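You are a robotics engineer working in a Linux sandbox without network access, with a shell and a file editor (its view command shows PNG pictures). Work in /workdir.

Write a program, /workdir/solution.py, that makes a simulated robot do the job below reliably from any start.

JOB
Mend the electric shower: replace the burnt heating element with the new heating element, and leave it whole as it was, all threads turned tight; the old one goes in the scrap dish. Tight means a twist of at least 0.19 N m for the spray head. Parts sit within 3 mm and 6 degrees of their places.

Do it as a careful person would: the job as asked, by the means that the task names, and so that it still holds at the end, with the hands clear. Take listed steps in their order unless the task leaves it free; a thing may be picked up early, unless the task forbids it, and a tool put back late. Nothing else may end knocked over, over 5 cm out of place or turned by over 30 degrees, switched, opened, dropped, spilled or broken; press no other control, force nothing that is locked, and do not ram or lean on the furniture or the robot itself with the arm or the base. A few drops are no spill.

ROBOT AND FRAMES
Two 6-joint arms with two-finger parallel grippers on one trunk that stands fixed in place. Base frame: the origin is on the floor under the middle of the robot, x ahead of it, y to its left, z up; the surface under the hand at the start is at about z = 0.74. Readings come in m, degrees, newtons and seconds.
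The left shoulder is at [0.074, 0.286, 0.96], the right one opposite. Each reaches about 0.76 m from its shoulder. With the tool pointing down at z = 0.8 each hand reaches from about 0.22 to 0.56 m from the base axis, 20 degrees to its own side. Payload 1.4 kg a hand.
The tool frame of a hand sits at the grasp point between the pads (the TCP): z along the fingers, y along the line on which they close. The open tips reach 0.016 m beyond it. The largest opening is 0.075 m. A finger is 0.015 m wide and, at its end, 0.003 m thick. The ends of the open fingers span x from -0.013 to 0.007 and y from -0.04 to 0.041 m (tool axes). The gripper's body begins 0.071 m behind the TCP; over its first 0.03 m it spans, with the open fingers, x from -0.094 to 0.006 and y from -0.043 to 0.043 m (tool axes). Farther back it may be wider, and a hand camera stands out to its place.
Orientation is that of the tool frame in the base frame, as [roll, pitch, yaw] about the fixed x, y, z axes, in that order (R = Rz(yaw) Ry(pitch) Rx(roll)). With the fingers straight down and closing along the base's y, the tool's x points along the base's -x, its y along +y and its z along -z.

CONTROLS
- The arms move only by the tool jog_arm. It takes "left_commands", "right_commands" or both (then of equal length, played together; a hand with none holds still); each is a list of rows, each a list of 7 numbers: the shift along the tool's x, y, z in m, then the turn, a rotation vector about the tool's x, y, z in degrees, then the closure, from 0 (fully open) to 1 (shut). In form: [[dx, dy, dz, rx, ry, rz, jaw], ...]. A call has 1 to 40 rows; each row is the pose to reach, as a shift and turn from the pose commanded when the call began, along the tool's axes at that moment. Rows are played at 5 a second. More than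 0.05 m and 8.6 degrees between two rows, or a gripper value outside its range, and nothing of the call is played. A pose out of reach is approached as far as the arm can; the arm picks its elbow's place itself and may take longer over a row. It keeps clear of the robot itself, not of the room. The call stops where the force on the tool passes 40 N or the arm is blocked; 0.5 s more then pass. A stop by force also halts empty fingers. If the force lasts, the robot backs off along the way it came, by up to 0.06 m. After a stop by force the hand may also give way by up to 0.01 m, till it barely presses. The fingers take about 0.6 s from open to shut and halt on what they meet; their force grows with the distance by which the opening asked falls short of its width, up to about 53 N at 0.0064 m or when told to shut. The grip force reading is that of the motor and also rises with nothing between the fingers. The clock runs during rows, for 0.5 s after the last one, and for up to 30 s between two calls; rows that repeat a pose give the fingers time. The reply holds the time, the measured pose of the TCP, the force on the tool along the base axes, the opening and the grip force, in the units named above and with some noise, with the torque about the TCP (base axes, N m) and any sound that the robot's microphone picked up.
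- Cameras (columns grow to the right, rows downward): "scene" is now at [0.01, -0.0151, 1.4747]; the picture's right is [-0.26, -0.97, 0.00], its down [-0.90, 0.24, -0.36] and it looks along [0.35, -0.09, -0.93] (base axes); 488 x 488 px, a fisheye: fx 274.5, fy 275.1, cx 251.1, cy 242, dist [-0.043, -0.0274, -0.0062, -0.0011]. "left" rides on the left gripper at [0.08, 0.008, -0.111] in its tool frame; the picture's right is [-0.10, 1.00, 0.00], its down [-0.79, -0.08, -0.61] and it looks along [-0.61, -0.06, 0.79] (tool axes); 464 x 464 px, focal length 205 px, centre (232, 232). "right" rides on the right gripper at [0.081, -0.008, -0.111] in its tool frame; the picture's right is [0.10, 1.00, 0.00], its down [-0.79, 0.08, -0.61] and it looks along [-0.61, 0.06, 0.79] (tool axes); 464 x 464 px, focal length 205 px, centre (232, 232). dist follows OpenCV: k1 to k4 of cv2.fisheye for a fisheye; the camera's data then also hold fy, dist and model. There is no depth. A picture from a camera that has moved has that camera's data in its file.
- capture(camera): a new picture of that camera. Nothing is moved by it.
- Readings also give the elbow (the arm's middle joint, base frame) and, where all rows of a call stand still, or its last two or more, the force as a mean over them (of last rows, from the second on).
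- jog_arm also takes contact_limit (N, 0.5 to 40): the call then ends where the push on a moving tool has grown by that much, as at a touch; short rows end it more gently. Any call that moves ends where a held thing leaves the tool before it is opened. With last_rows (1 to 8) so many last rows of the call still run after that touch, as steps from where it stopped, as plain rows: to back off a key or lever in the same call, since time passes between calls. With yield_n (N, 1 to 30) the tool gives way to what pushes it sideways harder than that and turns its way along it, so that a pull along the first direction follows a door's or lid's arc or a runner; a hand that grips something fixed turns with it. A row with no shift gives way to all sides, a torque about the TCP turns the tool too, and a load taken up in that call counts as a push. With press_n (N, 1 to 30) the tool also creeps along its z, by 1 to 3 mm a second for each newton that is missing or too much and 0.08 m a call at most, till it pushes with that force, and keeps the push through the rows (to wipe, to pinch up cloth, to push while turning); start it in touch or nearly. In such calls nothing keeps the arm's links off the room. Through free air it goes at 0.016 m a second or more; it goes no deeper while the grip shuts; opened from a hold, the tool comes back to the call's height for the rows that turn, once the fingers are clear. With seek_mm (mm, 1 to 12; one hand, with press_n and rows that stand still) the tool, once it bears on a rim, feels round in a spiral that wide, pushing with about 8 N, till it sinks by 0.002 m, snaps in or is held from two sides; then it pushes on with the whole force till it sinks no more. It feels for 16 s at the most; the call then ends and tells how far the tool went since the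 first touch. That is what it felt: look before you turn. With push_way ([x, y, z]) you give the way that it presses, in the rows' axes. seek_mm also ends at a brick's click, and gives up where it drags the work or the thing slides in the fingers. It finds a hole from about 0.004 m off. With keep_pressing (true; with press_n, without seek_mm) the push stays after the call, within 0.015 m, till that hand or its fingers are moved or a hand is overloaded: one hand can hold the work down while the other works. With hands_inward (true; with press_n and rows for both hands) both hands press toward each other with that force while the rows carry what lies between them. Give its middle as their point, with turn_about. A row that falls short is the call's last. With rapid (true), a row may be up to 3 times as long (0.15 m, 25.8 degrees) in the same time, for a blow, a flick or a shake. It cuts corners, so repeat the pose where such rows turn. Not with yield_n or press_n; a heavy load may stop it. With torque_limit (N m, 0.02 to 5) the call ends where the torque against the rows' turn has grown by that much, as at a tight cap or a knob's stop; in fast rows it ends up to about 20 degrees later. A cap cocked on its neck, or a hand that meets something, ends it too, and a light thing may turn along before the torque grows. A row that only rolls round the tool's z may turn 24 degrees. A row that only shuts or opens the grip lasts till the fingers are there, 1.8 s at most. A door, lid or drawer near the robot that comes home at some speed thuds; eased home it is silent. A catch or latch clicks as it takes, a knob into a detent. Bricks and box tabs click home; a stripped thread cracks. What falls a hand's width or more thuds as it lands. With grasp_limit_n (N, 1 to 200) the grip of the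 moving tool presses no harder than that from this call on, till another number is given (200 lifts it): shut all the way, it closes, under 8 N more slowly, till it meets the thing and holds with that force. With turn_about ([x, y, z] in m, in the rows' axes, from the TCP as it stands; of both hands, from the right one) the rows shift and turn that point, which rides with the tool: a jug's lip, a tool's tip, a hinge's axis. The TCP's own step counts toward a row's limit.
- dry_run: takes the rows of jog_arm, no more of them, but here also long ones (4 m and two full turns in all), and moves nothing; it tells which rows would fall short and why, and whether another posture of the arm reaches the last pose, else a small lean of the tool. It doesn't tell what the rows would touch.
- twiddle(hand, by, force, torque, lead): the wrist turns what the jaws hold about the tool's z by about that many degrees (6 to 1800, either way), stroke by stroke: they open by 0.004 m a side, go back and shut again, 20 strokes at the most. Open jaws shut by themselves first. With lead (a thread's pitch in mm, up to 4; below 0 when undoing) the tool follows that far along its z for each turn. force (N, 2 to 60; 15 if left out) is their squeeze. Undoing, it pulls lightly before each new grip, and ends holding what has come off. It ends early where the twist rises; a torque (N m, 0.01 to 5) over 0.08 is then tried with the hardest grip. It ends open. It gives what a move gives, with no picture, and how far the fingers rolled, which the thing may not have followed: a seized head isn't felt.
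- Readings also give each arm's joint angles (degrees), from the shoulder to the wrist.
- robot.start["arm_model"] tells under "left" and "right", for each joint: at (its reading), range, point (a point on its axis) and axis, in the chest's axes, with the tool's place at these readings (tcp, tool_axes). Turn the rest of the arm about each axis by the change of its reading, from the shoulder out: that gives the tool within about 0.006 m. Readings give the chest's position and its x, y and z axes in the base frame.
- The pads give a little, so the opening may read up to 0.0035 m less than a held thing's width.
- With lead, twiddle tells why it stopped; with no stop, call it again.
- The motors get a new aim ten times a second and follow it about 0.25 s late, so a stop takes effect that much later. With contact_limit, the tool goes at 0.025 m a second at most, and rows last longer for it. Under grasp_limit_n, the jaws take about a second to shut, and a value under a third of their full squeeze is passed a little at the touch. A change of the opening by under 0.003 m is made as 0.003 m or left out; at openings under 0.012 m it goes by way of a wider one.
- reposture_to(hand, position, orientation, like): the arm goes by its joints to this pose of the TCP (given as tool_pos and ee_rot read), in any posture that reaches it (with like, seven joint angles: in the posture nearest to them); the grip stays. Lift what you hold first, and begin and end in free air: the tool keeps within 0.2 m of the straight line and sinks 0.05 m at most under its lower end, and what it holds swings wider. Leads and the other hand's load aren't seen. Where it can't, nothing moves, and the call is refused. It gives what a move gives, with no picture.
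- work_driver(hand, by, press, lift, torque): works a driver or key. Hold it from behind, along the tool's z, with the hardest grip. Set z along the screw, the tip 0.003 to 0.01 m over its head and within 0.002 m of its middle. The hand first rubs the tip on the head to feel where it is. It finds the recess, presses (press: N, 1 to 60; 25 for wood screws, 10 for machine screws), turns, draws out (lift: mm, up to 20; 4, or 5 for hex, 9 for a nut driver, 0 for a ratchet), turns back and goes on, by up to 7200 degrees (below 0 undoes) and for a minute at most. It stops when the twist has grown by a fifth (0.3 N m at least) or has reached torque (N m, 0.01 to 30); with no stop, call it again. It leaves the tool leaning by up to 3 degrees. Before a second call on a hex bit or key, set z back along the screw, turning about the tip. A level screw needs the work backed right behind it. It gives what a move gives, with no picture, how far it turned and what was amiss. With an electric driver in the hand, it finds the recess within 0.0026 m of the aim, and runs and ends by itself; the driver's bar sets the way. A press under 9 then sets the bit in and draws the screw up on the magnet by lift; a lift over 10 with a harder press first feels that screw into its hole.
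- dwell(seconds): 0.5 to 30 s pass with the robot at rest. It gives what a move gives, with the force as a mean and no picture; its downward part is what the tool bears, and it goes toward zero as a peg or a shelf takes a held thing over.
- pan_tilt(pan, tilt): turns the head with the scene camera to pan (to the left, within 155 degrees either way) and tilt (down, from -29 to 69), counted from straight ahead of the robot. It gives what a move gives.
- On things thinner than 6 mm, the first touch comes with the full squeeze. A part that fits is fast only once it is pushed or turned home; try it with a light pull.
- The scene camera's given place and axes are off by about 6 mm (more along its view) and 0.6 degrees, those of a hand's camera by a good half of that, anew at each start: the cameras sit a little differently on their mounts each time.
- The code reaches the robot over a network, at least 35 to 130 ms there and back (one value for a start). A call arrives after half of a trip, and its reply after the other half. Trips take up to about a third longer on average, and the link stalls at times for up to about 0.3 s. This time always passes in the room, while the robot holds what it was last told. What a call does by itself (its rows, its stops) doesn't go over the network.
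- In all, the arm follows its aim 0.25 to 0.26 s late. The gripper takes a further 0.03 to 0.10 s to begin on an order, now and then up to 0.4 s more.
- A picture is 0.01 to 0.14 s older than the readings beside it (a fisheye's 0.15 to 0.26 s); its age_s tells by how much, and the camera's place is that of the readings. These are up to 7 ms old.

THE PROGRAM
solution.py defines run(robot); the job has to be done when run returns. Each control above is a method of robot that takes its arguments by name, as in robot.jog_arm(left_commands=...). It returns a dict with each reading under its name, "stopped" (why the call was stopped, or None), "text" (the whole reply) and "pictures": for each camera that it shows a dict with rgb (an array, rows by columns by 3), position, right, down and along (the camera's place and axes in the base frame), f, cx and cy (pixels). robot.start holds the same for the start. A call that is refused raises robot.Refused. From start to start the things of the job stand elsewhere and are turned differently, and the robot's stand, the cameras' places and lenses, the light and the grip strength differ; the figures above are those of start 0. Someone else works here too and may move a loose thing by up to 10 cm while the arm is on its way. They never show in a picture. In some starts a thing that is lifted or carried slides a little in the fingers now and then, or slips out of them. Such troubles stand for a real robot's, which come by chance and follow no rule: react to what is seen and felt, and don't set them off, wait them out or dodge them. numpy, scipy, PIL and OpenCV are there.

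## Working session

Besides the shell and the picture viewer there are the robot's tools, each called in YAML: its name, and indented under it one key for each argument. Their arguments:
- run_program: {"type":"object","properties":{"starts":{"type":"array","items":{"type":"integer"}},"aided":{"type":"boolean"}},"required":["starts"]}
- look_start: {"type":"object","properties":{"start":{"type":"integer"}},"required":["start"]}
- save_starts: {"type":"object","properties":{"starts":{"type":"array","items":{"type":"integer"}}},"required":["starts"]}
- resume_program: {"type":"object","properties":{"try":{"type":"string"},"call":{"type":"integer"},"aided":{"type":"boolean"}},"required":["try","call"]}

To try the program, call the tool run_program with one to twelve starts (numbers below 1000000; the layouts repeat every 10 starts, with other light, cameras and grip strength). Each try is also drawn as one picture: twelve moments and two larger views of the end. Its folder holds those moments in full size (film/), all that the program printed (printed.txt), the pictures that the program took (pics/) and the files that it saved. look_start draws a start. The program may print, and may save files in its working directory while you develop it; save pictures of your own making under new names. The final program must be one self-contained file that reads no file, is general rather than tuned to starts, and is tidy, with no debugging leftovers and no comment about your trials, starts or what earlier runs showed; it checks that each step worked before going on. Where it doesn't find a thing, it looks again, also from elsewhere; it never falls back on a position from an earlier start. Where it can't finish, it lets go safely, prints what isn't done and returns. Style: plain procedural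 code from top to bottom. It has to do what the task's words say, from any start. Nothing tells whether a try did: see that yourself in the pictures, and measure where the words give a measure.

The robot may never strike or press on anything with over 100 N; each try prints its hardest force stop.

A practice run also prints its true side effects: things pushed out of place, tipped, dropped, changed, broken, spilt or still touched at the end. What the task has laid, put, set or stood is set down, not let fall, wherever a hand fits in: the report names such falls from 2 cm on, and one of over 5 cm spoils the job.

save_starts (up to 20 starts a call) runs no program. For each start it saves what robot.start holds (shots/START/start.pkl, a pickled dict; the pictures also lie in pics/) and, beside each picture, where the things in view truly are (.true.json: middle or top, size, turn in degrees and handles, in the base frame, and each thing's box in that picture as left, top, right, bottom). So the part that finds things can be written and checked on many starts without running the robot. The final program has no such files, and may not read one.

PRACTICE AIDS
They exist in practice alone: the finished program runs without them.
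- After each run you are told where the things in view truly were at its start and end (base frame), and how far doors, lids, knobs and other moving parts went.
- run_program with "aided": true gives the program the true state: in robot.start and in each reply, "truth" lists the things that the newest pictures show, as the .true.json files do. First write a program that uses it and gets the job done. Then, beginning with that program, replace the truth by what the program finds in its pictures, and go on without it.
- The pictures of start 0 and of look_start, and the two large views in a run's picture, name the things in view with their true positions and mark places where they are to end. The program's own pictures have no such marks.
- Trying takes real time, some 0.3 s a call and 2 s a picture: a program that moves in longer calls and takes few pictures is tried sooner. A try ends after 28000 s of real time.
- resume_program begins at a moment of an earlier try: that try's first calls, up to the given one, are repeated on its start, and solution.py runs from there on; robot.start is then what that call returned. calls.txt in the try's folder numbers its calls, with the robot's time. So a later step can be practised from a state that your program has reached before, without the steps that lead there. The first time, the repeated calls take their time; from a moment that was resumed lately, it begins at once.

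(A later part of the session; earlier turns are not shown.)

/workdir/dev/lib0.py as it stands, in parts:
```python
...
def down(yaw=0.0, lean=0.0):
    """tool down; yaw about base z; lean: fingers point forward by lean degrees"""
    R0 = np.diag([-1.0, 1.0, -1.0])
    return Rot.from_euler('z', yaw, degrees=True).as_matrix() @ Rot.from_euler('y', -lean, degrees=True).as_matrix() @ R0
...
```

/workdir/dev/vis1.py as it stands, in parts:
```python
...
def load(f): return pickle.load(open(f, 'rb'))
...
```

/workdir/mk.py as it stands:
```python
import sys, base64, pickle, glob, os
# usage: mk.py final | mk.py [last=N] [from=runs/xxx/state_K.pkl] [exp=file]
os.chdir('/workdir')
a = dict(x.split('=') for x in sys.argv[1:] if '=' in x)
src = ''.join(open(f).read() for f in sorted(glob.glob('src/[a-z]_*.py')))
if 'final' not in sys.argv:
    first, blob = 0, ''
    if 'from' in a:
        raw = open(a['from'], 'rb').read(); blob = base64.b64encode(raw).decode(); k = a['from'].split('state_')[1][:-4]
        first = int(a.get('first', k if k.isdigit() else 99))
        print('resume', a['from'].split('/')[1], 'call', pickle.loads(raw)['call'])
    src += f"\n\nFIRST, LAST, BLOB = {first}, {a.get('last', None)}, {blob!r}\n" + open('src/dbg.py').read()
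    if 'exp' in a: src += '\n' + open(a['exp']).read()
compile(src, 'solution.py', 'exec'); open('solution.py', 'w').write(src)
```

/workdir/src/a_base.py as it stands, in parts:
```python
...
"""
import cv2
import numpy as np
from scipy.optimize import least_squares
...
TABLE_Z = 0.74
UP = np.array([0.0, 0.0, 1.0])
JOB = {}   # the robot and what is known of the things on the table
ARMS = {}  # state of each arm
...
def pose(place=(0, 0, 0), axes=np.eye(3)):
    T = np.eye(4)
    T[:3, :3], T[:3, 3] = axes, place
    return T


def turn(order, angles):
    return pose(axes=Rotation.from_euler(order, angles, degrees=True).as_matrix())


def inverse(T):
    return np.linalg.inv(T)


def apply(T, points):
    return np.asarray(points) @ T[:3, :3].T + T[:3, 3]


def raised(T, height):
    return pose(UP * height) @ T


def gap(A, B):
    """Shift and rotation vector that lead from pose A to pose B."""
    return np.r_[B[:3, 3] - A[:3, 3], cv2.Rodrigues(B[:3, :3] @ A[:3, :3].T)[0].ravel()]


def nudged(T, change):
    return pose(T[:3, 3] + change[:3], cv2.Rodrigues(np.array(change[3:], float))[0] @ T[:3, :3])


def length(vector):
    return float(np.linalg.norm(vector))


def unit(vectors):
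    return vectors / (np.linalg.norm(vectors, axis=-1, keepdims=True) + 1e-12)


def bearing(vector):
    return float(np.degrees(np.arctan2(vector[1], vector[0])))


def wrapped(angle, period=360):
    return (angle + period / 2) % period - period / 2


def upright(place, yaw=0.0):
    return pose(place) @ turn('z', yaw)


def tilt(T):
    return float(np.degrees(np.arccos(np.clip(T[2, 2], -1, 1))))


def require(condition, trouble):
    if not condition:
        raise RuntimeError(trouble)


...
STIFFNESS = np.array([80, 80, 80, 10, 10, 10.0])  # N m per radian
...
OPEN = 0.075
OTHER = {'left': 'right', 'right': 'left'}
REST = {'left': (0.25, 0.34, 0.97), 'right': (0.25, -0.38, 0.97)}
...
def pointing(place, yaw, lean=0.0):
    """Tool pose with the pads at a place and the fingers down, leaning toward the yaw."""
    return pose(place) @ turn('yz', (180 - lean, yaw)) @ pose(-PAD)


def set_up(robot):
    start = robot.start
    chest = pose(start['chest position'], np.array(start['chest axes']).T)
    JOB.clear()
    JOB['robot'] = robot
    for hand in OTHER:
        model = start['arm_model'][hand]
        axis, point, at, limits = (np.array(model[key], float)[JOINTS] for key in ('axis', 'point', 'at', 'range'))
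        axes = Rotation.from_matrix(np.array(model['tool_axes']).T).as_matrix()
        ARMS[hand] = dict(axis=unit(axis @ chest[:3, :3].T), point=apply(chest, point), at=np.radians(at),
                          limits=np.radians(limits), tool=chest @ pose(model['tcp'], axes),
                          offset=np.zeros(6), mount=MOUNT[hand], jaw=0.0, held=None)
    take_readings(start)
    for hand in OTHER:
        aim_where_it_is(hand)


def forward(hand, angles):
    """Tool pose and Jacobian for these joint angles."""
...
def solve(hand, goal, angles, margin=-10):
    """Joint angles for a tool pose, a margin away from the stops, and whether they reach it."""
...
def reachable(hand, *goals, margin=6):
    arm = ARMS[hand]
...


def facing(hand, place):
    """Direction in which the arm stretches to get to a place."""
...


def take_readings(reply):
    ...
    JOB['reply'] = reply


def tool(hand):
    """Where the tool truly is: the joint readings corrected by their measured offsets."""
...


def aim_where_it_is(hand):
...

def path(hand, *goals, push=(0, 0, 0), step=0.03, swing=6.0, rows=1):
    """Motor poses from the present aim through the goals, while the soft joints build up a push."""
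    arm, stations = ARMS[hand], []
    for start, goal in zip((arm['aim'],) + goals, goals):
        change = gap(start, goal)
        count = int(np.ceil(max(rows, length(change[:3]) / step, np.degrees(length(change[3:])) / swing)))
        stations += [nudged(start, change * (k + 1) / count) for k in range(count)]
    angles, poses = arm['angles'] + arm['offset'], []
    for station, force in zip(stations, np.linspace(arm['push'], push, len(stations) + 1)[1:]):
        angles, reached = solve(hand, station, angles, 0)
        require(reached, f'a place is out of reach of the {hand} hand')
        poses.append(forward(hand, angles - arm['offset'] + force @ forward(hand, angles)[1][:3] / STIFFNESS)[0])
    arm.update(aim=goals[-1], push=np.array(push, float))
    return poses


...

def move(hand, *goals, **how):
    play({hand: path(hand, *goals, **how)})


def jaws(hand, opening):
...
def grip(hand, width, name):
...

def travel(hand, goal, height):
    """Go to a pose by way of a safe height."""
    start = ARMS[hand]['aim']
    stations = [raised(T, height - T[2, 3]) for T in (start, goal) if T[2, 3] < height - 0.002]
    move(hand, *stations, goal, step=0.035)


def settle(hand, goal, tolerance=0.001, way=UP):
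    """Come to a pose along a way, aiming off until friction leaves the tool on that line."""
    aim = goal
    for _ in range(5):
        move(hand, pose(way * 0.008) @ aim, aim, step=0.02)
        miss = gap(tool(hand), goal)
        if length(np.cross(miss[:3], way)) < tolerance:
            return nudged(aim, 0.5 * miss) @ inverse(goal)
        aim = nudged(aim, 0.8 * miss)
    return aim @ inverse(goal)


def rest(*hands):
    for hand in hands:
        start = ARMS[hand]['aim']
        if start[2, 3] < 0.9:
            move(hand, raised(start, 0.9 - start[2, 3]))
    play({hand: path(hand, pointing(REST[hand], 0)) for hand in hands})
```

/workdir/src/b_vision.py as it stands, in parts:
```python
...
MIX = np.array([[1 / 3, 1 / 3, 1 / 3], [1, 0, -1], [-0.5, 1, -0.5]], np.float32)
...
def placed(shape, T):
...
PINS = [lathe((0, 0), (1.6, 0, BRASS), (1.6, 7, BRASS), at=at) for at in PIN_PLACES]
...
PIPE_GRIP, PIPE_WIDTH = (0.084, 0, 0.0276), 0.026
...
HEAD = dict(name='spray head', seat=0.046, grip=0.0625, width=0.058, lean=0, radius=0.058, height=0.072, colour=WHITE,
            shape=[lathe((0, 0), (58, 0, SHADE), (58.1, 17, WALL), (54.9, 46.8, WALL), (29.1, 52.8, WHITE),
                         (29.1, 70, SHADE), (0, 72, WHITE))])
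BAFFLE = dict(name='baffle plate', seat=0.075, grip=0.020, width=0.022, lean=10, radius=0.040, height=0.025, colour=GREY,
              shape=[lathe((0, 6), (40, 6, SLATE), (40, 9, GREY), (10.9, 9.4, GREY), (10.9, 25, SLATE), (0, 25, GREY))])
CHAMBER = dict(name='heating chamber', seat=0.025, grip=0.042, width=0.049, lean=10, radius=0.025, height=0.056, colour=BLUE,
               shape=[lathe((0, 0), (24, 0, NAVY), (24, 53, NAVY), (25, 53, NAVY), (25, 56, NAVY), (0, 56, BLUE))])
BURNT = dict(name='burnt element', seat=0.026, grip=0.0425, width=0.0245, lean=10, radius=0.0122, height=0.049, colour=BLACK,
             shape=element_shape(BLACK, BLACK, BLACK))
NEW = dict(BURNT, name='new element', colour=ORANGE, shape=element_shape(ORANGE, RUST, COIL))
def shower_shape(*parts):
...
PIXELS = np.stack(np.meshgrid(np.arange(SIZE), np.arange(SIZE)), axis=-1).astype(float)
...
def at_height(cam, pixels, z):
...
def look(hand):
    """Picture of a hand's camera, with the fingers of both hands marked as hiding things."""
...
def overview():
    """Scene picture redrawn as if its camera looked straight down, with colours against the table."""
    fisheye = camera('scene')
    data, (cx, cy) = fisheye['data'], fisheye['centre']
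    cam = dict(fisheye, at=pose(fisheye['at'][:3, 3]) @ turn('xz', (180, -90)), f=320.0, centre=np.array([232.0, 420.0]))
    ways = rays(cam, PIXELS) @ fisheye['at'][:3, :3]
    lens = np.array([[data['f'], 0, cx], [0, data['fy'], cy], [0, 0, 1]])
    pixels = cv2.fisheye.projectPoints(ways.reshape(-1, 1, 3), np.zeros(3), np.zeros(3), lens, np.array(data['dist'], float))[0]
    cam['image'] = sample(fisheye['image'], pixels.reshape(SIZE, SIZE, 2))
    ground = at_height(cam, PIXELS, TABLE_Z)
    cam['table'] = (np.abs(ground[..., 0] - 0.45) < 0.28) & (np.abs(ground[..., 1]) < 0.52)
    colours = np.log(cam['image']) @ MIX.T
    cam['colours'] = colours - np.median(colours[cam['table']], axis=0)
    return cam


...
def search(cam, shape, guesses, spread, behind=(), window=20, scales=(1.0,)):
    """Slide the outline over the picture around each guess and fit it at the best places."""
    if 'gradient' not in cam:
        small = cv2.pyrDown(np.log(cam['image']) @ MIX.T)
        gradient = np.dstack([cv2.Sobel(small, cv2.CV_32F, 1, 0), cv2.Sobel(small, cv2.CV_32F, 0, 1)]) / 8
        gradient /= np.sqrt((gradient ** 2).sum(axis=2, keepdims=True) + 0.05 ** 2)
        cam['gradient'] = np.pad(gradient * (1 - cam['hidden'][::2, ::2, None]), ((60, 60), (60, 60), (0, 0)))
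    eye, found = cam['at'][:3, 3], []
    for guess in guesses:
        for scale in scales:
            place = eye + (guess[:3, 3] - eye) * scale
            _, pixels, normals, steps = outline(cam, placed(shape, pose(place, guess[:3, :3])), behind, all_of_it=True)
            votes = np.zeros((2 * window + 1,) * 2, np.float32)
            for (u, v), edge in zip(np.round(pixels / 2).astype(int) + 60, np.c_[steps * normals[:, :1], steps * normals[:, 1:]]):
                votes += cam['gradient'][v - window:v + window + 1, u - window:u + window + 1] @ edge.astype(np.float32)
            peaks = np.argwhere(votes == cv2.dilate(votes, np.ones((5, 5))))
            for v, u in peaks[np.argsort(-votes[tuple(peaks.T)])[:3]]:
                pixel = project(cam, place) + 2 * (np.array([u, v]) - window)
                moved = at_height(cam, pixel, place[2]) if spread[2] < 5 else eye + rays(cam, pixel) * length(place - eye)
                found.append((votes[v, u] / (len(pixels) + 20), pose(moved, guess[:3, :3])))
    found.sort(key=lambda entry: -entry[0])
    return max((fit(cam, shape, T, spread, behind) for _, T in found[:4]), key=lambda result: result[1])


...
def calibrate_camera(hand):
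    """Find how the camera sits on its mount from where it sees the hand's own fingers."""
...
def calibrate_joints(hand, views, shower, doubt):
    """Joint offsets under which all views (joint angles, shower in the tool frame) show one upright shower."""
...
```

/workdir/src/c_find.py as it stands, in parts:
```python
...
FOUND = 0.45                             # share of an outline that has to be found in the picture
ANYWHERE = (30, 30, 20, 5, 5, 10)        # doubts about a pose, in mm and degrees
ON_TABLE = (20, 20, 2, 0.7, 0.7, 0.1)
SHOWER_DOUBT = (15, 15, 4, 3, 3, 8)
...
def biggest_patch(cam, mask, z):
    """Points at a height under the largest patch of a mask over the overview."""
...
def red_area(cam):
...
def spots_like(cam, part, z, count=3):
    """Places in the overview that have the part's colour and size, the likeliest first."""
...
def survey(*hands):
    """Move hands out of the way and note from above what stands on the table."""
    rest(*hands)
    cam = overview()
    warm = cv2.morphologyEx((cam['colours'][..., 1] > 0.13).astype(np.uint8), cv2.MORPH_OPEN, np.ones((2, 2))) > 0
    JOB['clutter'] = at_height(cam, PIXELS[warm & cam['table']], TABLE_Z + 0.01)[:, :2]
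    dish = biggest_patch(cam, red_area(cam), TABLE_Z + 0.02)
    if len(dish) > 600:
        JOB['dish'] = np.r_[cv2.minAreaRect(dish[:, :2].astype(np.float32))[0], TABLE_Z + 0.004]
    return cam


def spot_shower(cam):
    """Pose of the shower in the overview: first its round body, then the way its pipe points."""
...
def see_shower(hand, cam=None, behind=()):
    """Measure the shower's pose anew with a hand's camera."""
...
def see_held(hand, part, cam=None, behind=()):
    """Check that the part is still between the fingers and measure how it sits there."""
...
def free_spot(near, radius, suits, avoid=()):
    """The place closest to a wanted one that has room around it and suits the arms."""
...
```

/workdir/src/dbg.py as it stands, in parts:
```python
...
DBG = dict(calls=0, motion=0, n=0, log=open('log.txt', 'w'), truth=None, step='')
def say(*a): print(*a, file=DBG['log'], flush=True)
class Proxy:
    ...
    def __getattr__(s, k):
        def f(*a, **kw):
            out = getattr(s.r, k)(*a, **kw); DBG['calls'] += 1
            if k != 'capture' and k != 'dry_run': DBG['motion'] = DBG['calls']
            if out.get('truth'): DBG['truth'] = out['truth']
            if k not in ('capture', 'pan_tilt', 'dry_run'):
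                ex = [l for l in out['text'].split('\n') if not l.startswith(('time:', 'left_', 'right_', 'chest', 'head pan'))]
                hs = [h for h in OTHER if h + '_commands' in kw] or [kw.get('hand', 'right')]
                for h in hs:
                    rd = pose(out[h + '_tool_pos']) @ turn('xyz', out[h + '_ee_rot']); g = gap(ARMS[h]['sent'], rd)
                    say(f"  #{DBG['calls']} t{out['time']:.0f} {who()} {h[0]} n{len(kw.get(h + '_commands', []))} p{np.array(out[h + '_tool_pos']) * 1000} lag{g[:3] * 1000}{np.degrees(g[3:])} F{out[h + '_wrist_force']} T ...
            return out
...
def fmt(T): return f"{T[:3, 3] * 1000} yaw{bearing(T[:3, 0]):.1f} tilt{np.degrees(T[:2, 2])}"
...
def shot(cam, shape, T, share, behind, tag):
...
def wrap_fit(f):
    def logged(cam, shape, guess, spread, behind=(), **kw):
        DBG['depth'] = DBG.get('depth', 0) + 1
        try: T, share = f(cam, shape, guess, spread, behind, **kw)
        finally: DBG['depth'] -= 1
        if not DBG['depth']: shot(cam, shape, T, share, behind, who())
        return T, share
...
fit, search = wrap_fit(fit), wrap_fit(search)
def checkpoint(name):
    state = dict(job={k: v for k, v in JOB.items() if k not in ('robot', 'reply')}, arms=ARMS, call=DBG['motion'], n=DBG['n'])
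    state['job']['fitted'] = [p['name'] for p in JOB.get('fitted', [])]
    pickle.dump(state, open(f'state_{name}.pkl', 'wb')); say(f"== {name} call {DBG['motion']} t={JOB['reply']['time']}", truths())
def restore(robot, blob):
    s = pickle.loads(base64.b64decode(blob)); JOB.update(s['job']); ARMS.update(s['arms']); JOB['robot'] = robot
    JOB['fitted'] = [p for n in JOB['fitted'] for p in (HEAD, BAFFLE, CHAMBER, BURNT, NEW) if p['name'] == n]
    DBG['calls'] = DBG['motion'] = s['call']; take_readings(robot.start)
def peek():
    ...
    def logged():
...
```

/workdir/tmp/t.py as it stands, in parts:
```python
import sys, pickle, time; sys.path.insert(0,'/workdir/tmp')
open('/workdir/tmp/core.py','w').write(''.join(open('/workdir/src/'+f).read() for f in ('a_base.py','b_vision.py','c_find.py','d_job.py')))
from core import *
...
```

```bash
cd /workdir/src && cp -r /workdir/src /workdir/tmp/src_v1 && python3 - <<'E'
import re
def sub(f, a, b):
    s = open(f).read(); assert s.count(a) == 1, (f, a, s.count(a)); open(f, 'w').write(s.replace(a, b))
f='a_base.py'
sub(f, "jaw=0.0, held=None)", "jaw=0.0, part=None, held=None)")
s=open(f).read()
i=s.index("def path(hand"); j=s.index("def move(hand")
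s=s[:i]+'''def path(hand, *goals, push=(0, 0, 0), step=0.03, swing=6.0):
    """Motor poses from the present aim through the goals, while the soft joints build up a push."""
    arm, stations = ARMS[hand], []
    least = length(push - arm['push']) / 3 / len(goals)
    for start, goal in zip((arm['aim'],) + goals, goals):
        change = gap(start, goal)
        count = int(least + max(length(change[:3]) / step, np.degrees(length(change[3:])) / swing)) + 1
        stations += [nudged(start, change * (k + 1) / count) for k in range(count)]
    angles, poses = arm['angles'] + arm['offset'], []
    for station, force in zip(stations, np.linspace(arm['push'], push, len(stations) + 1)[1:]):
        angles, reached = solve(hand, station, angles, 1)
        poses.append(forward(hand, angles - arm['offset'] + force @ forward(hand, angles)[1][:3] / STIFFNESS)[0])
    require(reached, f'a place is out of reach of the {hand} hand')
    arm.update(aim=goals[-1], push=np.array(push, float))
    return poses


def rows(hand, poses):
    changes = [gap(np.eye(4), inverse(ARMS[hand]['sent']) @ T) for T in poses]
    return {hand + '_commands': [np.r_[x[:3], np.degrees(x[3:]), ARMS[hand]['jaw']].tolist() for x in changes]}


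def play(paths, **options):
    """Run the paths of one or both hands; returns why they were stopped, if a limit was asked for."""
    count = max(len(poses) for poses in paths.values())
    for first in range(0, count, 40):
        pieces = {hand: (poses + poses[-1:] * count)[first:min(first + 40, count)] for hand, poses in paths.items()}
        commands = {key: value for hand in paths for key, value in rows(hand, pieces[hand]).items()}
        reply = JOB['robot'].jog_arm(**commands, **options)
        take_readings(reply)
        stopped = reply['stopped'] or ('out of reach' if 'out of reach' in reply['text'] else None)
        for hand in paths:
            ARMS[hand]['sent'] = pieces[hand][-1]
            if stopped:
                aim_where_it_is(hand)
        if stopped:
            require(options, f'a move was stopped: {stopped}')
            return stopped
    return None


'''+s[j:]
i=s.index("def travel(hand"); j=s.index("def settle(hand")
s=s[:i]+'''def within_reach(hand, T):
    """The pose itself or, where the arm does not get there, the nearest one toward its shoulder."""
    back = apply(turn('z', facing(hand, T[:3, 3])), (-0.01, 0, 0))
    return next((pose(back * k) @ T for k in range(25) if reachable(hand, pose(back * k) @ T, margin=2)), T)


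def travel(hand, goal, height):
    """Go to a pose by way of a safe height."""
    start = ARMS[hand]['aim']
    stations = [within_reach(hand, raised(T, height - T[2, 3])) for T in (start, goal) if T[2, 3] < height - 0.002]
    move(hand, *stations, goal, step=0.035)


'''+s[j:]
i=s.index("def rest(")
s=s[:i]+'''def rest(*hands):
    for hand in hands:
        if length(ARMS[hand]['aim'][:3, 3] - REST[hand]) > 0.03:
            travel(hand, pointing(REST[hand], 0), 0.9)
'''
open(f,'w').write(s)

f='b_vision.py'
sub(f, """    ground = at_height(cam, PIXELS, TABLE_Z)
    cam['table'] = (np.abs(ground[..., 0] - 0.45) < 0.28) & (np.abs(ground[..., 1]) < 0.52)
    colours = np.log(cam['image']) @ MIX.T
    cam['colours'] = colours - np.median(colours[cam['table']], axis=0)
    return cam
""", """    return with_colours(cam)


def with_colours(cam):
    ground, colours = at_height(cam, PIXELS, TABLE_Z), np.log(cam['image']) @ MIX.T
    table = (np.abs(ground[..., 0] - 0.45) < 0.28) & (np.abs(ground[..., 1]) < 0.52) & (cam['hidden'] == 0)
    return dict(cam, table=table, colours=colours - np.median(colours[table], axis=0))
""")
sub(f, '''straight down, with colours against the table."""''', '''straight down."""''')
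sub(f, "for _, T in found[:4])", "for _, T in found[:4 + len(guesses) // 3])")
E
python3 - <<'E'
import json,glob
t=json.load(open(glob.glob(f'/workdir/shots/6/pics/*scene.true.json')[0]))
t=t if isinstance(t,list) else t.get('things',t)
for x in t: print({k:v for k,v in x.items() if k!='box'})
E
```

```text
{'name': 'electric shower', 'centre': [0.502, 0.048, 0.77], 'size': [0.194, 0.112, 0.06], 'yaw': -88.0, 'tilt': 0, 'foot_top_z': [0.74, 0.8]}
{'name': 'new heating element', 'centre': [0.549, -0.175, 0.752], 'size': [0.025, 0.025, 0.049], 'yaw': 57.0, 'tilt': 90, 'foot_top_z': [0.74, 0.765]}
{'name': 'spray head', 'centre': [0.502, 0.03, 0.822], 'size': [0.116, 0.116, 0.072], 'yaw': -88.0, 'tilt': 0, 'foot_top_z': [0.786, 0.858]}
{'name': 'scrap dish', 'top': [0.475, 0.285, 0.744], 'size': [0.12, 0.09], 'yaw': -84.0}
{'name': 'card holder', 'centre': [0.443, -0.194, 0.747], 'size': [0.08, 0.07, 0.014], 'yaw': -93.0, 'tilt': 0, 'foot_top_z': [0.74, 0.754]}
{'name': 'scrap dish', 'centre': [0.475, 0.285, 0.752], 'size': [0.13, 0.1, 0.025], 'yaw': -84.0, 'tilt': 0, 'foot_top_z': [0.74, 0.765]}
```

```bash
cd /workdir/src && sed -i 's/solve(hand, station, angles, 1)/solve(hand, station, angles, 2)/; s/pose(back \* k) @ T, margin=2)/pose(back * k) @ T, margin=3)/' a_base.py && git init -q . 2>/dev/null; rm d_job.py && cat > d_handle.py <<'E'


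# ---------------------------------------------------------------- handling loose parts

HIGH = TABLE_Z + 0.18                            # the open fingers clear the whole shower at this height
MEETING = np.array([0.45, 0.0, TABLE_Z + 0.12])  # where the hands pass a part or show it to each other
SIDE_GRIP = 0.014                                # height on a lying part where it is taken across
BULGES = [(0.08, 0, -0.111), (-0.07, 0, -0.1), (0, 0, -0.1)]  # camera and body of the gripper


def grasp(part, T, heading, lean=None):
    """Tool pose that holds an upright part by its top."""
    return T @ pointing(UP * part['grip'], heading - bearing(T[:3, 0]), part['lean'] if lean is None else lean)


def side_grasp(T, lean, heading=0):
    """Tool pose that holds a lying part across its foot; the heading is counted from the way its top points."""
    return pointing(apply(T, UP * SIDE_GRIP), bearing(T[:3, 2]) + heading, lean + 90 - tilt(T))


def heading_of(T):
    return bearing(T[:3, 1]) - 90


def opening_for(part):
    return min(OPEN, part['width'] + 0.024)


def obstacles():
    """Place, radius and height of what stands tall on the table."""
    shower = JOB['shower']
    things = [(shower[:3, 3], 0.058, top_of_shower()), (apply(shower, PIPE_GRIP), 0.035, 0.045)]
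    return things + [(JOB['places'][part['name']][:3, 3], part['radius'], part['height'])
                     for part in (HEAD, BAFFLE, CHAMBER) if part['name'] in JOB['places']]


def top_of_shower():
    return max([0.06] + [part['seat'] + part['height'] for part in JOB['fitted']])


def roomy(T):
    return all(length(point[:2] - place[:2]) > radius + 0.05 or point[2] > TABLE_Z + height + 0.035
               for point in apply(T, BULGES) for place, radius, height in obstacles())


def close_on(hand, part, T, goal):
    grip(hand, part['width'], part['name'])
    ARMS[hand].update(part=part, held=inverse(goal) @ T)


def let_go(hand):
    jaws(hand, opening_for(ARMS[hand]['part']))
    ARMS[hand]['part'] = None


def choose_hold(part, T):
    """A function that gives the right hand's pose for the part, for the best grip that is to be had."""
    if tilt(T) < 30:
        way = facing('right', T[:3, 3])
        holds = [partial(grasp, part, heading=way, lean=part['lean'] + more) for more in (0, 10, 20, 30)]
    else:
        holds = [partial(side_grasp, lean=lean, heading=heading) for heading in (0, 180) for lean in (30, 20, 10, 0)]
    for margin in (8, 4):
        for hold in holds:
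            if reachable('right', hold(T), raised(hold(T), 0.04), margin=margin) and roomy(hold(T)):
                return hold
    raise RuntimeError(f'the {part["name"]} is out of reach')


def pick_up(part):
    """Take a loose part with the right hand and lift it a little."""
    T = JOB['places'].pop(part['name']) if part['name'] in JOB['places'] else locate(part)
    hold = choose_hold(part, T)
    jaws('right', opening_for(part))
    travel('right', raised(hold(T), 0.04), HIGH - 0.04)
    T = see_loose(part, [T])
    goal = hold(T)
    move('right', settle('right', raised(goal, 0.016)) @ goal)
    close_on('right', part, T, tool('right'))
    move('right', raised(ARMS['right']['aim'], 0.035), step=0.015)
    see_held('right', part)


def lowest(hand):
    """Height of the lowest point of the held part, as the hand is aimed."""
    arm = ARMS[hand]
    T = arm['aim'] @ arm['held']
    return T[2, 3] + min(0, T[2, 2] * arm['part']['height']) - arm['part']['radius'] * np.hypot(T[0, 2], T[1, 2])


def carry(hand, T, clearance=0.012):
    """Bring the held part to a pose, no higher than it takes to pass over what stands on the way."""
    arm = ARMS[hand]
    line, floor = np.linspace((arm['aim'] @ arm['held'])[:2, 3], T[:2, 3], 30), TABLE_Z + 0.025
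    for place, radius, height in obstacles():
        if np.linalg.norm(line - place[:2], axis=1).min() < radius + arm['part']['radius'] + 0.03:
            floor = max(floor, TABLE_Z + height + clearance)
    start, goal = raised(arm['aim'], max(0, floor - lowest(hand))), T @ inverse(arm['held'])
    end = raised(goal, max(0, floor - T[2, 3] + arm['part']['radius'] * np.hypot(T[0, 2], T[1, 2])))
    move(hand, within_reach(hand, start), within_reach(hand, end), goal, step=0.02)


def set_down(hand, T):
    """Carry the held part to a pose on the table, put it down and take the hand away."""
    part = ARMS[hand]['part']
    carry(hand, raised(T, 0.015))
    see_held(hand, part)
    goal = T @ inverse(ARMS[hand]['held'])
    move(hand, raised(goal, 0.01), raised(goal, -0.004), step=0.005)
    let_go(hand)
    move(hand, raised(goal, 0.04))
    JOB['places'][part['name']] = T


def spot_for(part, near, suits):
    shower = JOB['shower']
    avoid = [(place, radius + 0.015) for place, radius, _ in obstacles()]
    avoid += [(apply(shower, (x, 0, 0)), 0.11) for x in (0.12, 0.22)]
    return free_spot(np.array(near), part['radius'] + 0.04, suits, avoid)


def park():
    """Stand the part that has come off on a free place of the table."""
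    part, held = ARMS['right']['part'], ARMS['right']['held']

    def standing(place):
        return upright(place, facing('right', place) - heading_of(inverse(held)))

    def suits(place):
        return reachable('right', *(raised(standing(place), rise) @ inverse(held) for rise in (0, 0.08)))

    set_down('right', standing(spot_for(part, (0.26, -0.25), suits)))


def turn_round():
    """Lay a part that is held the wrong way round down again, so that it can be taken the right way."""
    part, held = ARMS['right']['part'], ARMS['right']['held']
    now = ARMS['right']['aim'] @ held
    side = np.sign(wrapped(bearing(now[:3, 2]) - facing('right', now[:3, 3])))

    def laid(place):
        swing = facing('right', place) + side * 75 - bearing(now[:3, 2])
        return pose(place + UP * part['radius']) @ turn('z', swing) @ pose(-UP * 0.0, now[:3, :3]) @ pose(-UP * SIDE_GRIP)

    def suits(place):
        holds = laid(place) @ inverse(held), side_grasp(laid(place), 10)
        return reachable('right', *holds) and all(roomy(T) for T in holds)

    set_down('right', laid(spot_for(part, (0.45, -0.15), suits)))


def meeting(hand):
    """Pose of a part between the hands when its top points up at the given one."""
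    return pose(MEETING) @ turn('yz', (60, 90 if hand == 'left' else -90)) @ pose(-UP * SIDE_GRIP)


def top_grasp(part, T):
    """Tool pose that holds a slanting part by its top, the camera underneath."""
    return pointing(apply(T, UP * part['grip']), bearing(T[:3, 2]) + 180, tilt(T) + part['lean'])


def hand_over():
    """Pass the part that the right hand holds across to the left hand, which takes it by its top."""
    part, held = ARMS['right']['part'], ARMS['right']['held']
    lean = np.degrees(np.arcsin(held[2, 2]))
    carry('right', side_grasp(meeting('left'), lean) @ held)
    T = see_held('right', part)
    jaws('left', opening_for(part))
    ahead = top_grasp(part, T)[:3, 2]
    travel('left', pose(-0.045 * ahead) @ top_grasp(part, T), HIGH - 0.04)
    T, share = search(look('left'), part['shape'], [T], (6, 6, 6, 1.5, 1.5, 1.5), window=10)
    require(share > FOUND, f'the left hand does not see the {part["name"]}')
    goal = top_grasp(part, T)
    move('left', settle('left', pose(-0.016 * ahead) @ goal, way=-ahead) @ goal)
    close_on('left', part, T, tool('left'))
    let_go('right')
    move('right', ARMS['right']['aim'] @ pose((0, 0, -0.035)))
    see_held('left', part)


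def measure_pins(hand):
    """Show the held element to the other hand's camera to learn how its pins are turned."""
    arm, other = ARMS[hand], OTHER[hand]
    if length(arm['aim'][:3, 3] - MEETING) > 0.05 or tilt(arm['aim'] @ arm['held']) < 30:
        carry(hand, top_grasp(NEW, meeting(hand)) @ arm['held'])
        see_held(hand, NEW)
        jaws(other, opening_for(NEW))
        travel(other, side_grasp(meeting(hand), 30) @ pose((0, 0, -0.035)), HIGH - 0.04)
    cam = look(other)
    T, share = search(cam, NEW['shape'], [tool(hand) @ arm['held']], (6, 6, 6, 1, 1, 1), window=10)
    require(share > FOUND, f'the {other} hand does not see the new element')
    fits = [fit(cam, PINS, T @ turn('z', yaw), (0.7, 0.7, 0.7, 0.1, 0.1, 0.1), placed(NEW['shape'], T), reaches=(2, 1.5, 1))
            for yaw in range(0, 180, 6)]
    pins, share = max(fits, key=lambda result: result[1])
    require(share > 0.3, 'the pins of the new element are not to be seen')
    arm['held'] = arm['held'] @ turn('z', bearing((inverse(tool(hand) @ arm['held']) @ pins)[:3, 0]))
    rest(other)


def fetch(part):
    """Get a loose part into a hand that holds it by its top, and tell which hand that is."""
    for _ in range(3):
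        if ARMS['left']['part'] is part:
            return 'left'
        if ARMS['right']['part'] is not part:
            pick_up(part)
        top = ARMS['right']['held'][:3, 2]
        if top[2] < -0.6:
            return 'right'
        if top[0] < 0:
            hand_over()
        else:
            turn_round()
    raise RuntimeError(f'the {part["name"]} cannot be taken the right way round')
E
cat >> c_find.py <<'E'


def see_loose(part, guesses, window=10):
    """Pose of a loose part near one of the guesses, as the right hand's camera sees it."""
    T, share = search(look('right'), part['shape'], guesses, ON_TABLE, window=window)
    require(share > FOUND, f'the {part["name"]} is not where it was')
    return T


def ways_to_rest(part, place):
    """Poses in which a part may stand or lie with its middle over a place."""
    middle = np.r_[place[:2], TABLE_Z]
    ways = [upright(middle + UP * (0.007 if part is NEW else 0))]
    if part['radius'] < part['height'] / 2:
        ways += [pose(middle + UP * part['radius']) @ turn('yz', (90, yaw)) @ pose(-UP * part['height'] / 2)
                 for yaw in range(0, 360, 20)]
    return ways


def locate(part):
    """Pose of a loose part: each place that has its colour from above is looked at from close by."""
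    jaws('right', OPEN)
    for spot in spots_like(survey('left', 'right'), part, TABLE_Z + 0.025):
        travel('right', within_reach('right', pointing(spot + UP * 0.11, facing('right', spot), 15)), HIGH)
        T, share = search(look('right'), part['shape'], ways_to_rest(part, spot), ON_TABLE, window=22)
        if share > FOUND:
            return T
    raise RuntimeError(f'the {part["name"]} is not to be found')


def see_dish(cam):
    """Note the middle of the dish if the picture shows enough of it."""
    patch = biggest_patch(cam, red_area(cam), TABLE_Z + 0.022)
    if len(patch) < 300:
        return False
    middle, sides, _ = cv2.minAreaRect(patch[:, :2].astype(np.float32))
    JOB['dish'] = np.r_[middle, TABLE_Z + 0.004]
    return min(sides) > 0.08 and 0.11 < max(sides) < 0.16
E
python3 - <<'E'
def sub(f, a, b):
    s = open(f).read(); assert s.count(a) == 1, (f, a, s.count(a)); open(f, 'w').write(s.replace(a, b))
sub('c_find.py', """    dish = biggest_patch(cam, red_area(cam), TABLE_Z + 0.02)
    if len(dish) > 600:
        JOB['dish'] = np.r_[cv2.minAreaRect(dish[:, :2].astype(np.float32))[0], TABLE_Z + 0.004]
""", "    see_dish(cam)\n")
sub('c_find.py', "ON_TABLE = (20, 20, 2, 0.7, 0.7, 0.1)", "ON_TABLE = (20, 20, 2, 0.7, 0.7, 10)")
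sub('a_base.py', "import cv2\n", "from functools import partial\n\nimport cv2\n")
sub('d_handle.py', "pose(-UP * 0.0, now[:3, :3])", "pose(axes=now[:3, :3])")
E
cat > e_job.py <<'E'


# ---------------------------------------------------------------- the shower as a whole

WORK_PLACE, WORK_YAW = np.array([0.385, -0.035, TABLE_Z]), 130


def seat(part, above=0.0):
    return JOB['shower'] @ pose(UP * (part['seat'] + above))


def crosswise():
    """Heading of the right hand at which it stands across the pipe."""
    return bearing(JOB['shower'][:3, 0]) - 90


def prepare():
    JOB.update(fitted=[BURNT, CHAMBER, BAFFLE, HEAD], places={})
    play({hand: path(hand, pointing(REST[hand], 0)) for hand in OTHER})
    JOB['robot'].pan_tilt(pan=-5, tilt=55)
    for hand in OTHER:
        calibrate_camera(hand)


def learn_arm(hand, stands, doubt):
    """Look at the shower from several stands (turn, lean, distance, height) to learn the arm's joint offsets."""
    views, known = [], JOB['shower']
    for yaw, lean, back, height in stands:
        place = JOB['shower'][:3, 3]
        way = facing(hand, place)
        move(hand, within_reach(hand, pointing(apply(upright(place, way), (-back, 0, height)), way + yaw, lean), 6))
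        T, share = search(look(hand), shower_shape(*JOB['fitted']), [JOB['shower']], ANYWHERE,
                          window=24, scales=(0.88, 1.0, 1.12))
        require(share > FOUND, f'the {hand} hand does not see the shower')
        views.append((ARMS[hand]['angles'], inverse(tool(hand)) @ T))
        JOB['shower'] = calibrate_joints(hand, views, known, doubt)


def find_shower():
    JOB['shower'] = spot_shower(survey('left', 'right'))
    learn_arm('right', [(0, 10, 0.10, 0.21), (-45, 0, 0.12, 0.19), (0, 40, 0.11, 0.16), (25, 35, 0.08, 0.19)], 0.01)


def carry_shower(goal):
    """Take the closed shower by its spray head and set it down at the goal."""
    def holds(start, lean):
        return [grasp(HEAD, T @ pose(UP * HEAD['seat']), bearing(T[:3, 0]) + yaw, lean) for T in (start, goal)]

    yaws = [facing('right', T[:3, 3]) - bearing(T[:3, 0]) for T in (JOB['shower'], goal)]
    yaw = yaws[0] + wrapped(yaws[1] - yaws[0]) / 2
    leans = [lean for lean in range(5, 45, 5)
             if reachable('right', *(raised(T, rise) for T in holds(JOB['shower'], lean) for rise in (0, 0.04)))]
    require(leans, 'the shower is out of reach')
    jaws('right', OPEN)
    travel('right', raised(holds(JOB['shower'], leans[0])[0], 0.035), HIGH)
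    take, put = holds(see_shower('right'), leans[0])
    JOB.setdefault('home', upright(np.r_[JOB['shower'][:2, 3], TABLE_Z], bearing(JOB['shower'][:3, 0])))
    move('right', settle('right', raised(take, 0.022), 0.002) @ take)
    grip('right', HEAD['width'], HEAD['name'])
    move('right', raised(take, 0.025), raised(put, 0.025), step=0.015, swing=4)
    move('right', raised(put, 0.002), step=0.006)
    jaws('right', OPEN)
    move('right', raised(put, 0.04))
    JOB['shower'] = goal
    require(length(see_shower('right')[:2, 3] - goal[:2, 3]) < 0.02, 'the shower was not set down at its place')


def bring_closer():
    def suits(place):
        return reachable('right', pointing(place + UP * 0.175, facing('right', place)), margin=4)

    carry_shower(upright(free_spot(WORK_PLACE, 0.095, suits), WORK_YAW))


def learn_left_arm():
    move('right', pointing((0.30, -0.22, HIGH + 0.02), 10))
    learn_arm('left', [(0, 10, 0.13, 0.21), (-30, 15, 0.15, 0.19), (10, 40, 0.15, 0.14)], 0.001)


def hold_pipe():
    """Steady the shower with the left hand."""
    def pipe():
        return JOB['shower'] @ pointing(PIPE_GRIP, 180, 50)

    jaws('left', 0.06)
    travel('left', raised(pipe() @ pose((0, 0, -0.03)), 0.035), HIGH - 0.04)
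    see_shower('left')
    move('left', settle('left', raised(pipe(), 0.008), 0.0015) @ pipe())
    grip('left', PIPE_WIDTH, 'pipe')


def let_pipe_go():
    jaws('left', 0.06)
    move('left', raised(ARMS['left']['aim'] @ pose((0, 0, -0.03)), 0.07))


# ---------------------------------------------------------------- taking it apart

PITCH, THREAD, STROKE = 0.004, 0.008, 120


def grip_seated(part, turned=0):
    """Close the right hand on a part that sits in the shower."""
    jaws('right', opening_for(part))
    travel('right', raised(grasp(part, seat(part), crosswise() + turned), 0.04), HIGH - 0.02)
    see_shower('right')
    goal = grasp(part, seat(part), crosswise() + turned)
    move('right', settle('right', raised(goal, 0.008)) @ goal)
    close_on('right', part, seat(part), tool('right'))


def stroke(first, last, heights, push=0.0, swing=6.0, **options):
    """Turn the right hand round the spray head's axis while it goes from one height to another."""
    count = int(abs(last - first) / swing + 0.999)
    goals = [grasp(HEAD, seat(HEAD, height), crosswise() + turned)
             for turned, height in np.linspace((first, heights[0]), (last, heights[1]), count + 1)[1:]]
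    return play({'right': path('right', *goals, push=UP * push, swing=swing + 1)}, **options)


def unscrew_head():
    first, last, height = -STROKE / 2, STROKE / 2, 0.0
    grip_seated(HEAD, first)
    for count in range(1, 12):
        risen = min(height + PITCH * STROKE / 360, THREAD)
        stroke(first, last, (height, risen), push=1)
        height = risen
        if count >= 7:
            before = tool('right')[2, 3]
            move('right', raised(ARMS['right']['aim'], 0.025), step=0.006)
            if tool('right')[2, 3] - before > 0.017:
                JOB['fitted'].remove(HEAD)
                return
            move('right', grasp(HEAD, seat(HEAD, height), crosswise() + last))
        jaws('right', OPEN)
        stroke(last, first, (height, height), swing=7.0)
        grip('right', HEAD['width'], HEAD['name'])
    raise RuntimeError('the spray head does not come off')


def pull_out(part):
    """Pull harder and harder, the left hand pushing back, until the part lets go of its seat."""
    start = tool('right')[2, 3]
    for force in range(8, 52, 3):
        before, pushing = tool('right')[2, 3], ARMS['left']['push']
        paths = {hand: path(hand, ARMS[hand]['aim'], push=UP * force * share) for hand, share in (('right', 1.0), ('left', -0.7))}
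        if 'short' in JOB['robot'].dry_run(**rows('left', paths['left']))['text']:
            ARMS['left']['push'] = pushing
            del paths['left']
        play(paths)
        if 'pop' in JOB['reply']['text'] or tool('right')[2, 3] - before > 0.012:
            break
    else:
        raise RuntimeError(f'the {part["name"]} does not come out')
    free = raised(ARMS['right']['aim'], max(0.055, tool('right')[2, 3] - start))
    play({'right': path('right', free), 'left': path('left', ARMS['left']['aim'])})
    JOB['fitted'].remove(part)


def take_off_head():
    hold_pipe()
    unscrew_head()
    park()


def take_off_baffle():
    grip_seated(BAFFLE)
    JOB['fitted'].remove(BAFFLE)
    park()


def take_off_chamber():
    grip_seated(CHAMBER)
    pull_out(CHAMBER)
    let_pipe_go()
    park()


def take_out_burnt():
    hold_pipe()
    grip_seated(BURNT)
    pull_out(BURNT)
    let_pipe_go()


def scrap():
    """Lay the burnt element in the dish."""
    def laid(lean):
        way = facing('right', JOB['dish'])
        axes = pointing((0, 0, 0), way, lean) @ ARMS['right']['held']
        return pose(apply(upright(JOB['dish'], way), (0.018, 0, 0.003)), axes[:3, :3])

    survey('left')
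    require('dish' in JOB, 'the dish is not to be seen')
    see_held('right', BURNT)
    for _ in range(3):
        leans = [lean for lean in range(35, 56, 5)
                 if reachable('right', raised(laid(lean), 0.03) @ inverse(ARMS['right']['held']), margin=3)]
        require(leans, 'the dish is out of reach')
        before = JOB['dish']
        carry('right', raised(laid(leans[0]), 0.03) @ pose((0, 0, 0.02)))
        if see_dish(with_colours(look('right'))) and length(JOB['dish'] - before) < 0.03:
            break
    else:
        raise RuntimeError('the dish is not where it was')
    goal = laid(leans[0]) @ inverse(ARMS['right']['held'])
    move('right', within_reach('right', raised(goal, 0.025)), within_reach('right', goal), step=0.008)
    let_go('right')
    move('right', raised(ARMS['right']['aim'] @ pose((0, 0, -0.03)), 0.02))
    see_loose(BURNT, ways_to_rest(BURNT, JOB['dish'])[1:10], window=22)
    travel('right', pointing(REST['right'], 0), HIGH)


# ---------------------------------------------------------------- putting it together

def see_both(hand, eye):
    """Pose of the held part as against its seat, and the line of sight to it."""
    part, cam = ARMS[hand]['part'], look(eye)
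    T = tool(hand) @ ARMS[hand]['held']
    shower = see_shower(eye, cam, placed(part['shape'], T))
    T = see_held(hand, part, cam, placed(shower_shape(*JOB['fitted']), shower))
    return inverse(seat(part)) @ T, unit(apply(inverse(seat(part)), T[:3, 3]) - apply(inverse(seat(part)), cam['at'][:3, 3]))


def set_in(hand, entry, heading):
    """Lower the held part onto its seat with a light push, aiming anew after each miss, until it goes in."""
    arm = ARMS[hand]
    part = arm['part']
    yaw = wrapped(heading - heading_of(seat(part) @ inverse(arm['held'])))
    spin = turn('z', 180 * round(yaw / 180) if part is NEW else yaw)
    carry(hand, seat(part, entry + 0.008) @ spin)
    see_both(hand, hand)
    goal = seat(part, entry) @ spin @ inverse(arm['held'])
    goal = settle(hand, raised(goal, 0.005), 0.0007) @ goal
    for attempt in range(10):
        move(hand, raised(goal, 0.008), raised(goal, 0.002), step=0.004)
        move(hand, raised(goal, -0.006), push=-3 * UP, step=0.004)
        T, sight = see_both(hand, hand)
        say('   set_in', part['name'], attempt, fmt(T @ inverse(spin)), 'sight', sight * 100)
        if T[2, 3] < entry - 0.0025:
            return
        miss = T[:3, 3] + sight * (entry - T[2, 3]) / sight[2] - UP * entry
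        say('   miss', miss * 1000)
        goal = pose(-seat(part)[:3, :3] @ miss) @ goal
    raise RuntimeError(f'the {part["name"]} does not go into its seat')


def push_home(hand):
    part = ARMS[hand]['part']
    for force in range(8, 42, 5):
        move(hand, ARMS[hand]['aim'], push=-force * UP)
        if 'heard' in JOB['reply']['text']:
            break
    move(hand, raised(ARMS[hand]['aim'], 0.002))
    say('   pushed', fmt(see_both(hand, hand)[0]))


def leave_seated(hand):
    JOB['fitted'].append(ARMS[hand]['part'])
    let_go(hand)
    move(hand, raised(ARMS[hand]['aim'], 0.045))
    see_shower(hand)


def fetch_element():
    measure_pins(fetch(NEW))


def fit_element():
    hand = fetch(NEW)
    set_in(hand, 0.007, facing(hand, JOB['shower'][:3, 3]))
    push_home(hand)
    leave_seated(hand)
    if hand == 'left':
        rest('left')


def fit_chamber():
    hand = fetch(CHAMBER)
    set_in(hand, 0.006, facing(hand, JOB['shower'][:3, 3]))
    push_home(hand)
    leave_seated(hand)


def fit_baffle():
    hand = fetch(BAFFLE)
    set_in(hand, 0.006, facing(hand, JOB['shower'][:3, 3]))
    leave_seated(hand)


STEPS = [('set up the cameras', prepare), ('find the shower', find_shower), ('bring the shower closer', bring_closer),
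         ('learn the left arm', learn_left_arm), ('take off the spray head', take_off_head),
         ('take off the baffle plate', take_off_baffle), ('take off the chamber', take_off_chamber),
         ('pull the burnt element', take_out_burnt), ('scrap the burnt element', scrap),
         ('fetch the new element', fetch_element), ('fit the new element', fit_element),
         ('fit the chamber', fit_chamber), ('fit the baffle plate', fit_baffle)]


def run(robot):
    set_up(robot)
    for name, step in STEPS:
        step()
E
python3 - <<'E'
def sub(f, a, b):
    s = open(f).read(); assert s.count(a) == 1, (f, a, s.count(a)); open(f, 'w').write(s.replace(a, b))
sub('a_base.py', "def within_reach(hand, T):", "def within_reach(hand, T, margin=3):")
sub('a_base.py', "pose(back * k) @ T, margin=3)", "pose(back * k) @ T, margin=margin)")
sub('dbg.py', """if not l.startswith(('time:', 'left_', 'right_', 'chest', 'head pan'))]""", """if not l.startswith(('time:', 'left_', 'right_', 'chest', 'head pan', 'left joints allow', 'right joints allow'))]""")
sub('dbg.py', """            if k not in ('capture', 'pan_tilt', 'dry_run'):""", """            if k == 'dry_run': say('  dry', out['text'][:200].replace('\\n', ' '))
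            if k not in ('capture', 'pan_tilt', 'dry_run'):""")
sub('dbg.py', """    state['job']['fitted'] = [p['name'] for p in JOB.get('fitted', [])]
""", """    state['job']['fitted'] = [p['name'] for p in JOB.get('fitted', [])]
    state['arms'] = {h: dict(a, part=a['part'] and a['part']['name']) for h, a in ARMS.items()}
""")
sub('dbg.py', """    DBG['calls'] = DBG['motion'] = s['call']""", """    for a in ARMS.values(): a['part'] = next((p for p in (HEAD, BAFFLE, CHAMBER, BURNT, NEW) if p['name'] == a.get('part')), None)
    DBG['calls'] = DBG['motion'] = s['call']""")
sub('dbg.py', """    def logged(cam, shape, guess, spread, behind=(), **kw):
""", """    def logged(cam, shape, guess, spread, behind=(), **kw):
        if shape is PINS: return f(cam, shape, guess, spread, behind, **kw)
""")
sub('d_handle.py', """    require(share > 0.3, 'the pins""", """    shot(cam, PINS, pins, share, placed(NEW['shape'], T), 'pins'); say('   pins', np.array([f[1] for f in fits]) * 100)
    require(share > 0.3, 'the pins""")
E
cd .. && python3 mk.py from=runs/018_start6/state_7.pkl
```

```text
resume 018_start6 call 123
```

resume_program:
  try: "018_start6"
  call: 123
  aided: true

```text
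start 6: the program ran to its end; ended at 237 s after 41 calls; force stops 0; side effects: wj element old is still touched; picture: runs/019_start6/film.png
truly, at the start (base frame, m): electric shower middle [0.502, 0.048, 0.77], turned -88.0 degrees; new heating element middle [0.549, -0.175, 0.752], turned 57.0 degrees; spray head middle [0.502, 0.03, 0.822], turned -88.0 degrees; scrap dish top [0.475, 0.285, 0.744], turned -84.0 degrees; card holder middle [0.443, -0.194, 0.747], turned -93.0 degrees; scrap dish middle [0.475, 0.285, 0.752], turned -84.0 degrees
truly, at the end (base frame, m): electric shower middle [0.352, -0.04, 0.77], turned -47.0 degrees; baffle plate middle [0.246, -0.407, 0.752], turned -119.0 degrees; new heating element middle [0.549, -0.175, 0.752], turned 57.0 degrees; heating chamber middle [0.36, -0.35, 0.768], turned -101.0 degrees; spray head middle [0.262, -0.259, 0.776], turned -88.0 degrees; burnt heating element middle [0.467, 0.269, 0.809], turned -36.0 degrees; scrap dish top [0.475, 0.285, 0.744], turned -84.0 degrees; scrap dish middle [0.475, 0.285, 0.752], turned -84.0 degrees; leaflet middle [0.817, -0.025, 0.873], turned -94.0 degrees
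Traceback (most recent call last):
  File "solution.py", line 1206, in run
    step()
    ~~~~^^
  File "solution.py", line 1273, in logged
    checkpoint(k); f()
                   ~^^
  File "solution.py", line 1103, in scrap
    require(leans, 'the dish is out of reach')
    ~~~~~~~^^^^^^^^^^^^^^^^^^^^^^^^^^^^^^^^^^^
  File "solution.py", line 79, in require
    raise RuntimeError(trouble)
RuntimeError: the dish is out of reach
```

```bash
cd /workdir && cat > lg.sh <<'E'
#!/bin/bash
# usage: lg.sh run [grep pattern] [width]
grep -E "${2:-.}" runs/$1*/log.txt | cut -c1-${3:-190}
E
chmod +x lg.sh; ./lg.sh 019 | tail -42 | head -34; python3 - <<'E'
import cv2,glob
f=sorted(glob.glob('/workdir/runs/019_start6/pics/*right.png'))[-1]
cv2.imwrite('/workdir/tmp/m.png',cv2.resize(cv2.imread(f)[::-1,::-1],None,fx=1.5,fy=1.5))
E
```

```text
  #146 t218 take_out_burnt/pull_out l n2 p[302.4   6.2 776.5] lag[ 22.9 -31.2  31.5][-7.5 -6.  -0.3] F[0.2, -1.7, 6.8] T[0.0, -0.06, -0.03] w0.0264 
  #146 t218 take_out_burnt/pull_out r n2 p[362.6 -66.6 820.1] lag[ -9.9 -10.  -18.8][-3.1  2.5  0. ] F[1.4, 2.5, -8.9] T[-0.43, -0.17, 0.0] w0.024 
  dry every row is in reach
  #148 t219 take_out_burnt/pull_out l n2 p[302.    6.2 775.8] lag[ 29.9 -40.2  38.9][-9.6 -7.5 -0.4] F[1.2, -2.4, 7.6] T[-0.09, -0.03, -0.04] w0.0264 
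  #148 t219 take_out_burnt/pull_out r n2 p[363.5 -67.1 820.8] lag[-12.3 -13.2 -25.3][-4.   3.5 -0.1] F[-1.3, 1.5, -10.8] T[-0.48, -0.26, 0.0] w0.024 
  dry every row is in reach
  #150 t220 take_out_burnt/pull_out l n2 p[301.9   5.8 776. ] lag[ 37.4 -49.9  46.7][-11.7  -9.3  -0.6] F[0.6, -1.1, 9.7] T[-0.02, -0.01, -0.07] w0.0263 
  #150 t220 take_out_burnt/pull_out r n2 p[364.6 -66.3 822.3] lag[-14.4 -14.9 -31.2][-5.   3.8  0.2] F[-0.2, 2.6, -12.9] T[-0.76, -0.39, -0.02] w0.024 
  dry every row is in reach
  #152 t221 take_out_burnt/pull_out l n2 p[303.8   5.2 777.4] lag[ 47.1 -59.9  55.1][-14.4 -11.4  -0.6] F[0.7, -2.2, 12.0] T[-0.04, -0.05, 0.03] w0.0263 
  #152 t221 take_out_burnt/pull_out r n2 p[366.6 -67.5 826.3] lag[-15.6 -18.6 -34.6][-6.2  4.1  0.3] F[-0.7, 2.2, -15.8] T[-0.88, -0.48, -0.02] w0.024 
  dry every row is in reach
  #154 t222 take_out_burnt/pull_out l n2 p[302.3   5.3 777.3] lag[ 53.6 -69.4  61.4][-16.5 -13.   -0.6] F[2.3, -2.2, 13.3] T[-0.02, -0.02, 0.02] w0.0263 
  #154 t222 take_out_burnt/pull_out r n2 p[367.7 -67.6 829.1] lag[-17.5 -21.1 -39.4][-7.   4.8  0.2] F[2.1, 5.0, -17.1] T[-0.95, -0.46, -0.03] w0.024 
  dry left hand would fall short: row 1 (row 1: the arm would meet the robot's body; short by 0.009 m and 2.0 degrees; no clear posture reaches the last pose from here; it does with the tool
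  #156 t223 take_out_burnt/pull_out r n2 p[393.3 -42.8 889. ] lag[ 5.3  1.4 12.9][ 0.4 -1.9 -0.1] F[-0.5, -1.0, -0.1] T[-0.05, -0.05, 0.03] w0.024 heard: pop
  #157 t226 take_out_burnt/pull_out l n13 p[299.6  14.5 768.6] lag[ 59.  -70.   58.6][-16.2 -13.8   0. ] F[0.0, -1.0, -3.1] T[0.18, 0.1, -0.03] w0.0264 
  #157 t226 take_out_burnt/pull_out r n13 p[359.8 -68.6 890. ] lag[-31.  -26.6   6.1][-7.4  9.2 -0.2] F[-3.6, -2.9, -0.8] T[0.03, -0.01, 0.03] w0.024 
  #158 t227 take_out_burnt/let_pipe_go/jaws l n1 p[300.6  13.1 769.9] lag[-4.4  6.5 -8.9][1.8 1.1 0.3] F[0.0, -0.4, -0.2] T[0.06, 0.01, -0.01] w0.0604 
  #159 t228 take_out_burnt/let_pipe_go l n4 p[289.6  27.8 866.5] lag[-15.4  21.2  87.7][0.4 0.1 0.2] F[1.2, -0.6, -1.1] T[-0.06, -0.04, -0.02] w0.0604 
== 8 call 159 t=228.5 electric  [0.352, -0.04, 0.77] y-47.0 t0 [0.74, 0.8] | new heati [0.549, -0.175, 0.752] y57.0 t90 [0.74, 0.765] | heating c [0.36, -0.35, 0.768] y-101.0 t0 [0.74, 0.796
  #160 t232 survey/rest/travel l n14 p[256.5 337.  981.4] lag[-33.2 311.4 111.8][23.1 44.9 45.5] F[-0.1, 0.1, 1.2] T[-0.02, 0.0, 0.01] w0.0604 
v3 scrap/see_held share 0.97 [363.4 -48.5 838.9] yaw129.6 tilt[-1.2 -1. ]
  #163 t237 scrap/carry r n20 p[458.6 247.3 817.7] lag[ 99.2 314.3 -70.6][ 32.5 -31.6  15.2] F[-2.8, -5.6, 0.5] T[-0.02, 0.03, 0.03] w0.024 
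Traceback (most recent call last):
  File "solution.py", line 1282, in run
    real_run(robot); checkpoint(FIRST + len(STEPS))
    ~~~~~~~~^^^^^^^
  File "solution.py", line 1206, in run
    step()
    ~~~~^^
  File "solution.py", line 1273, in logged
    checkpoint(k); f()
                   ~^^
```

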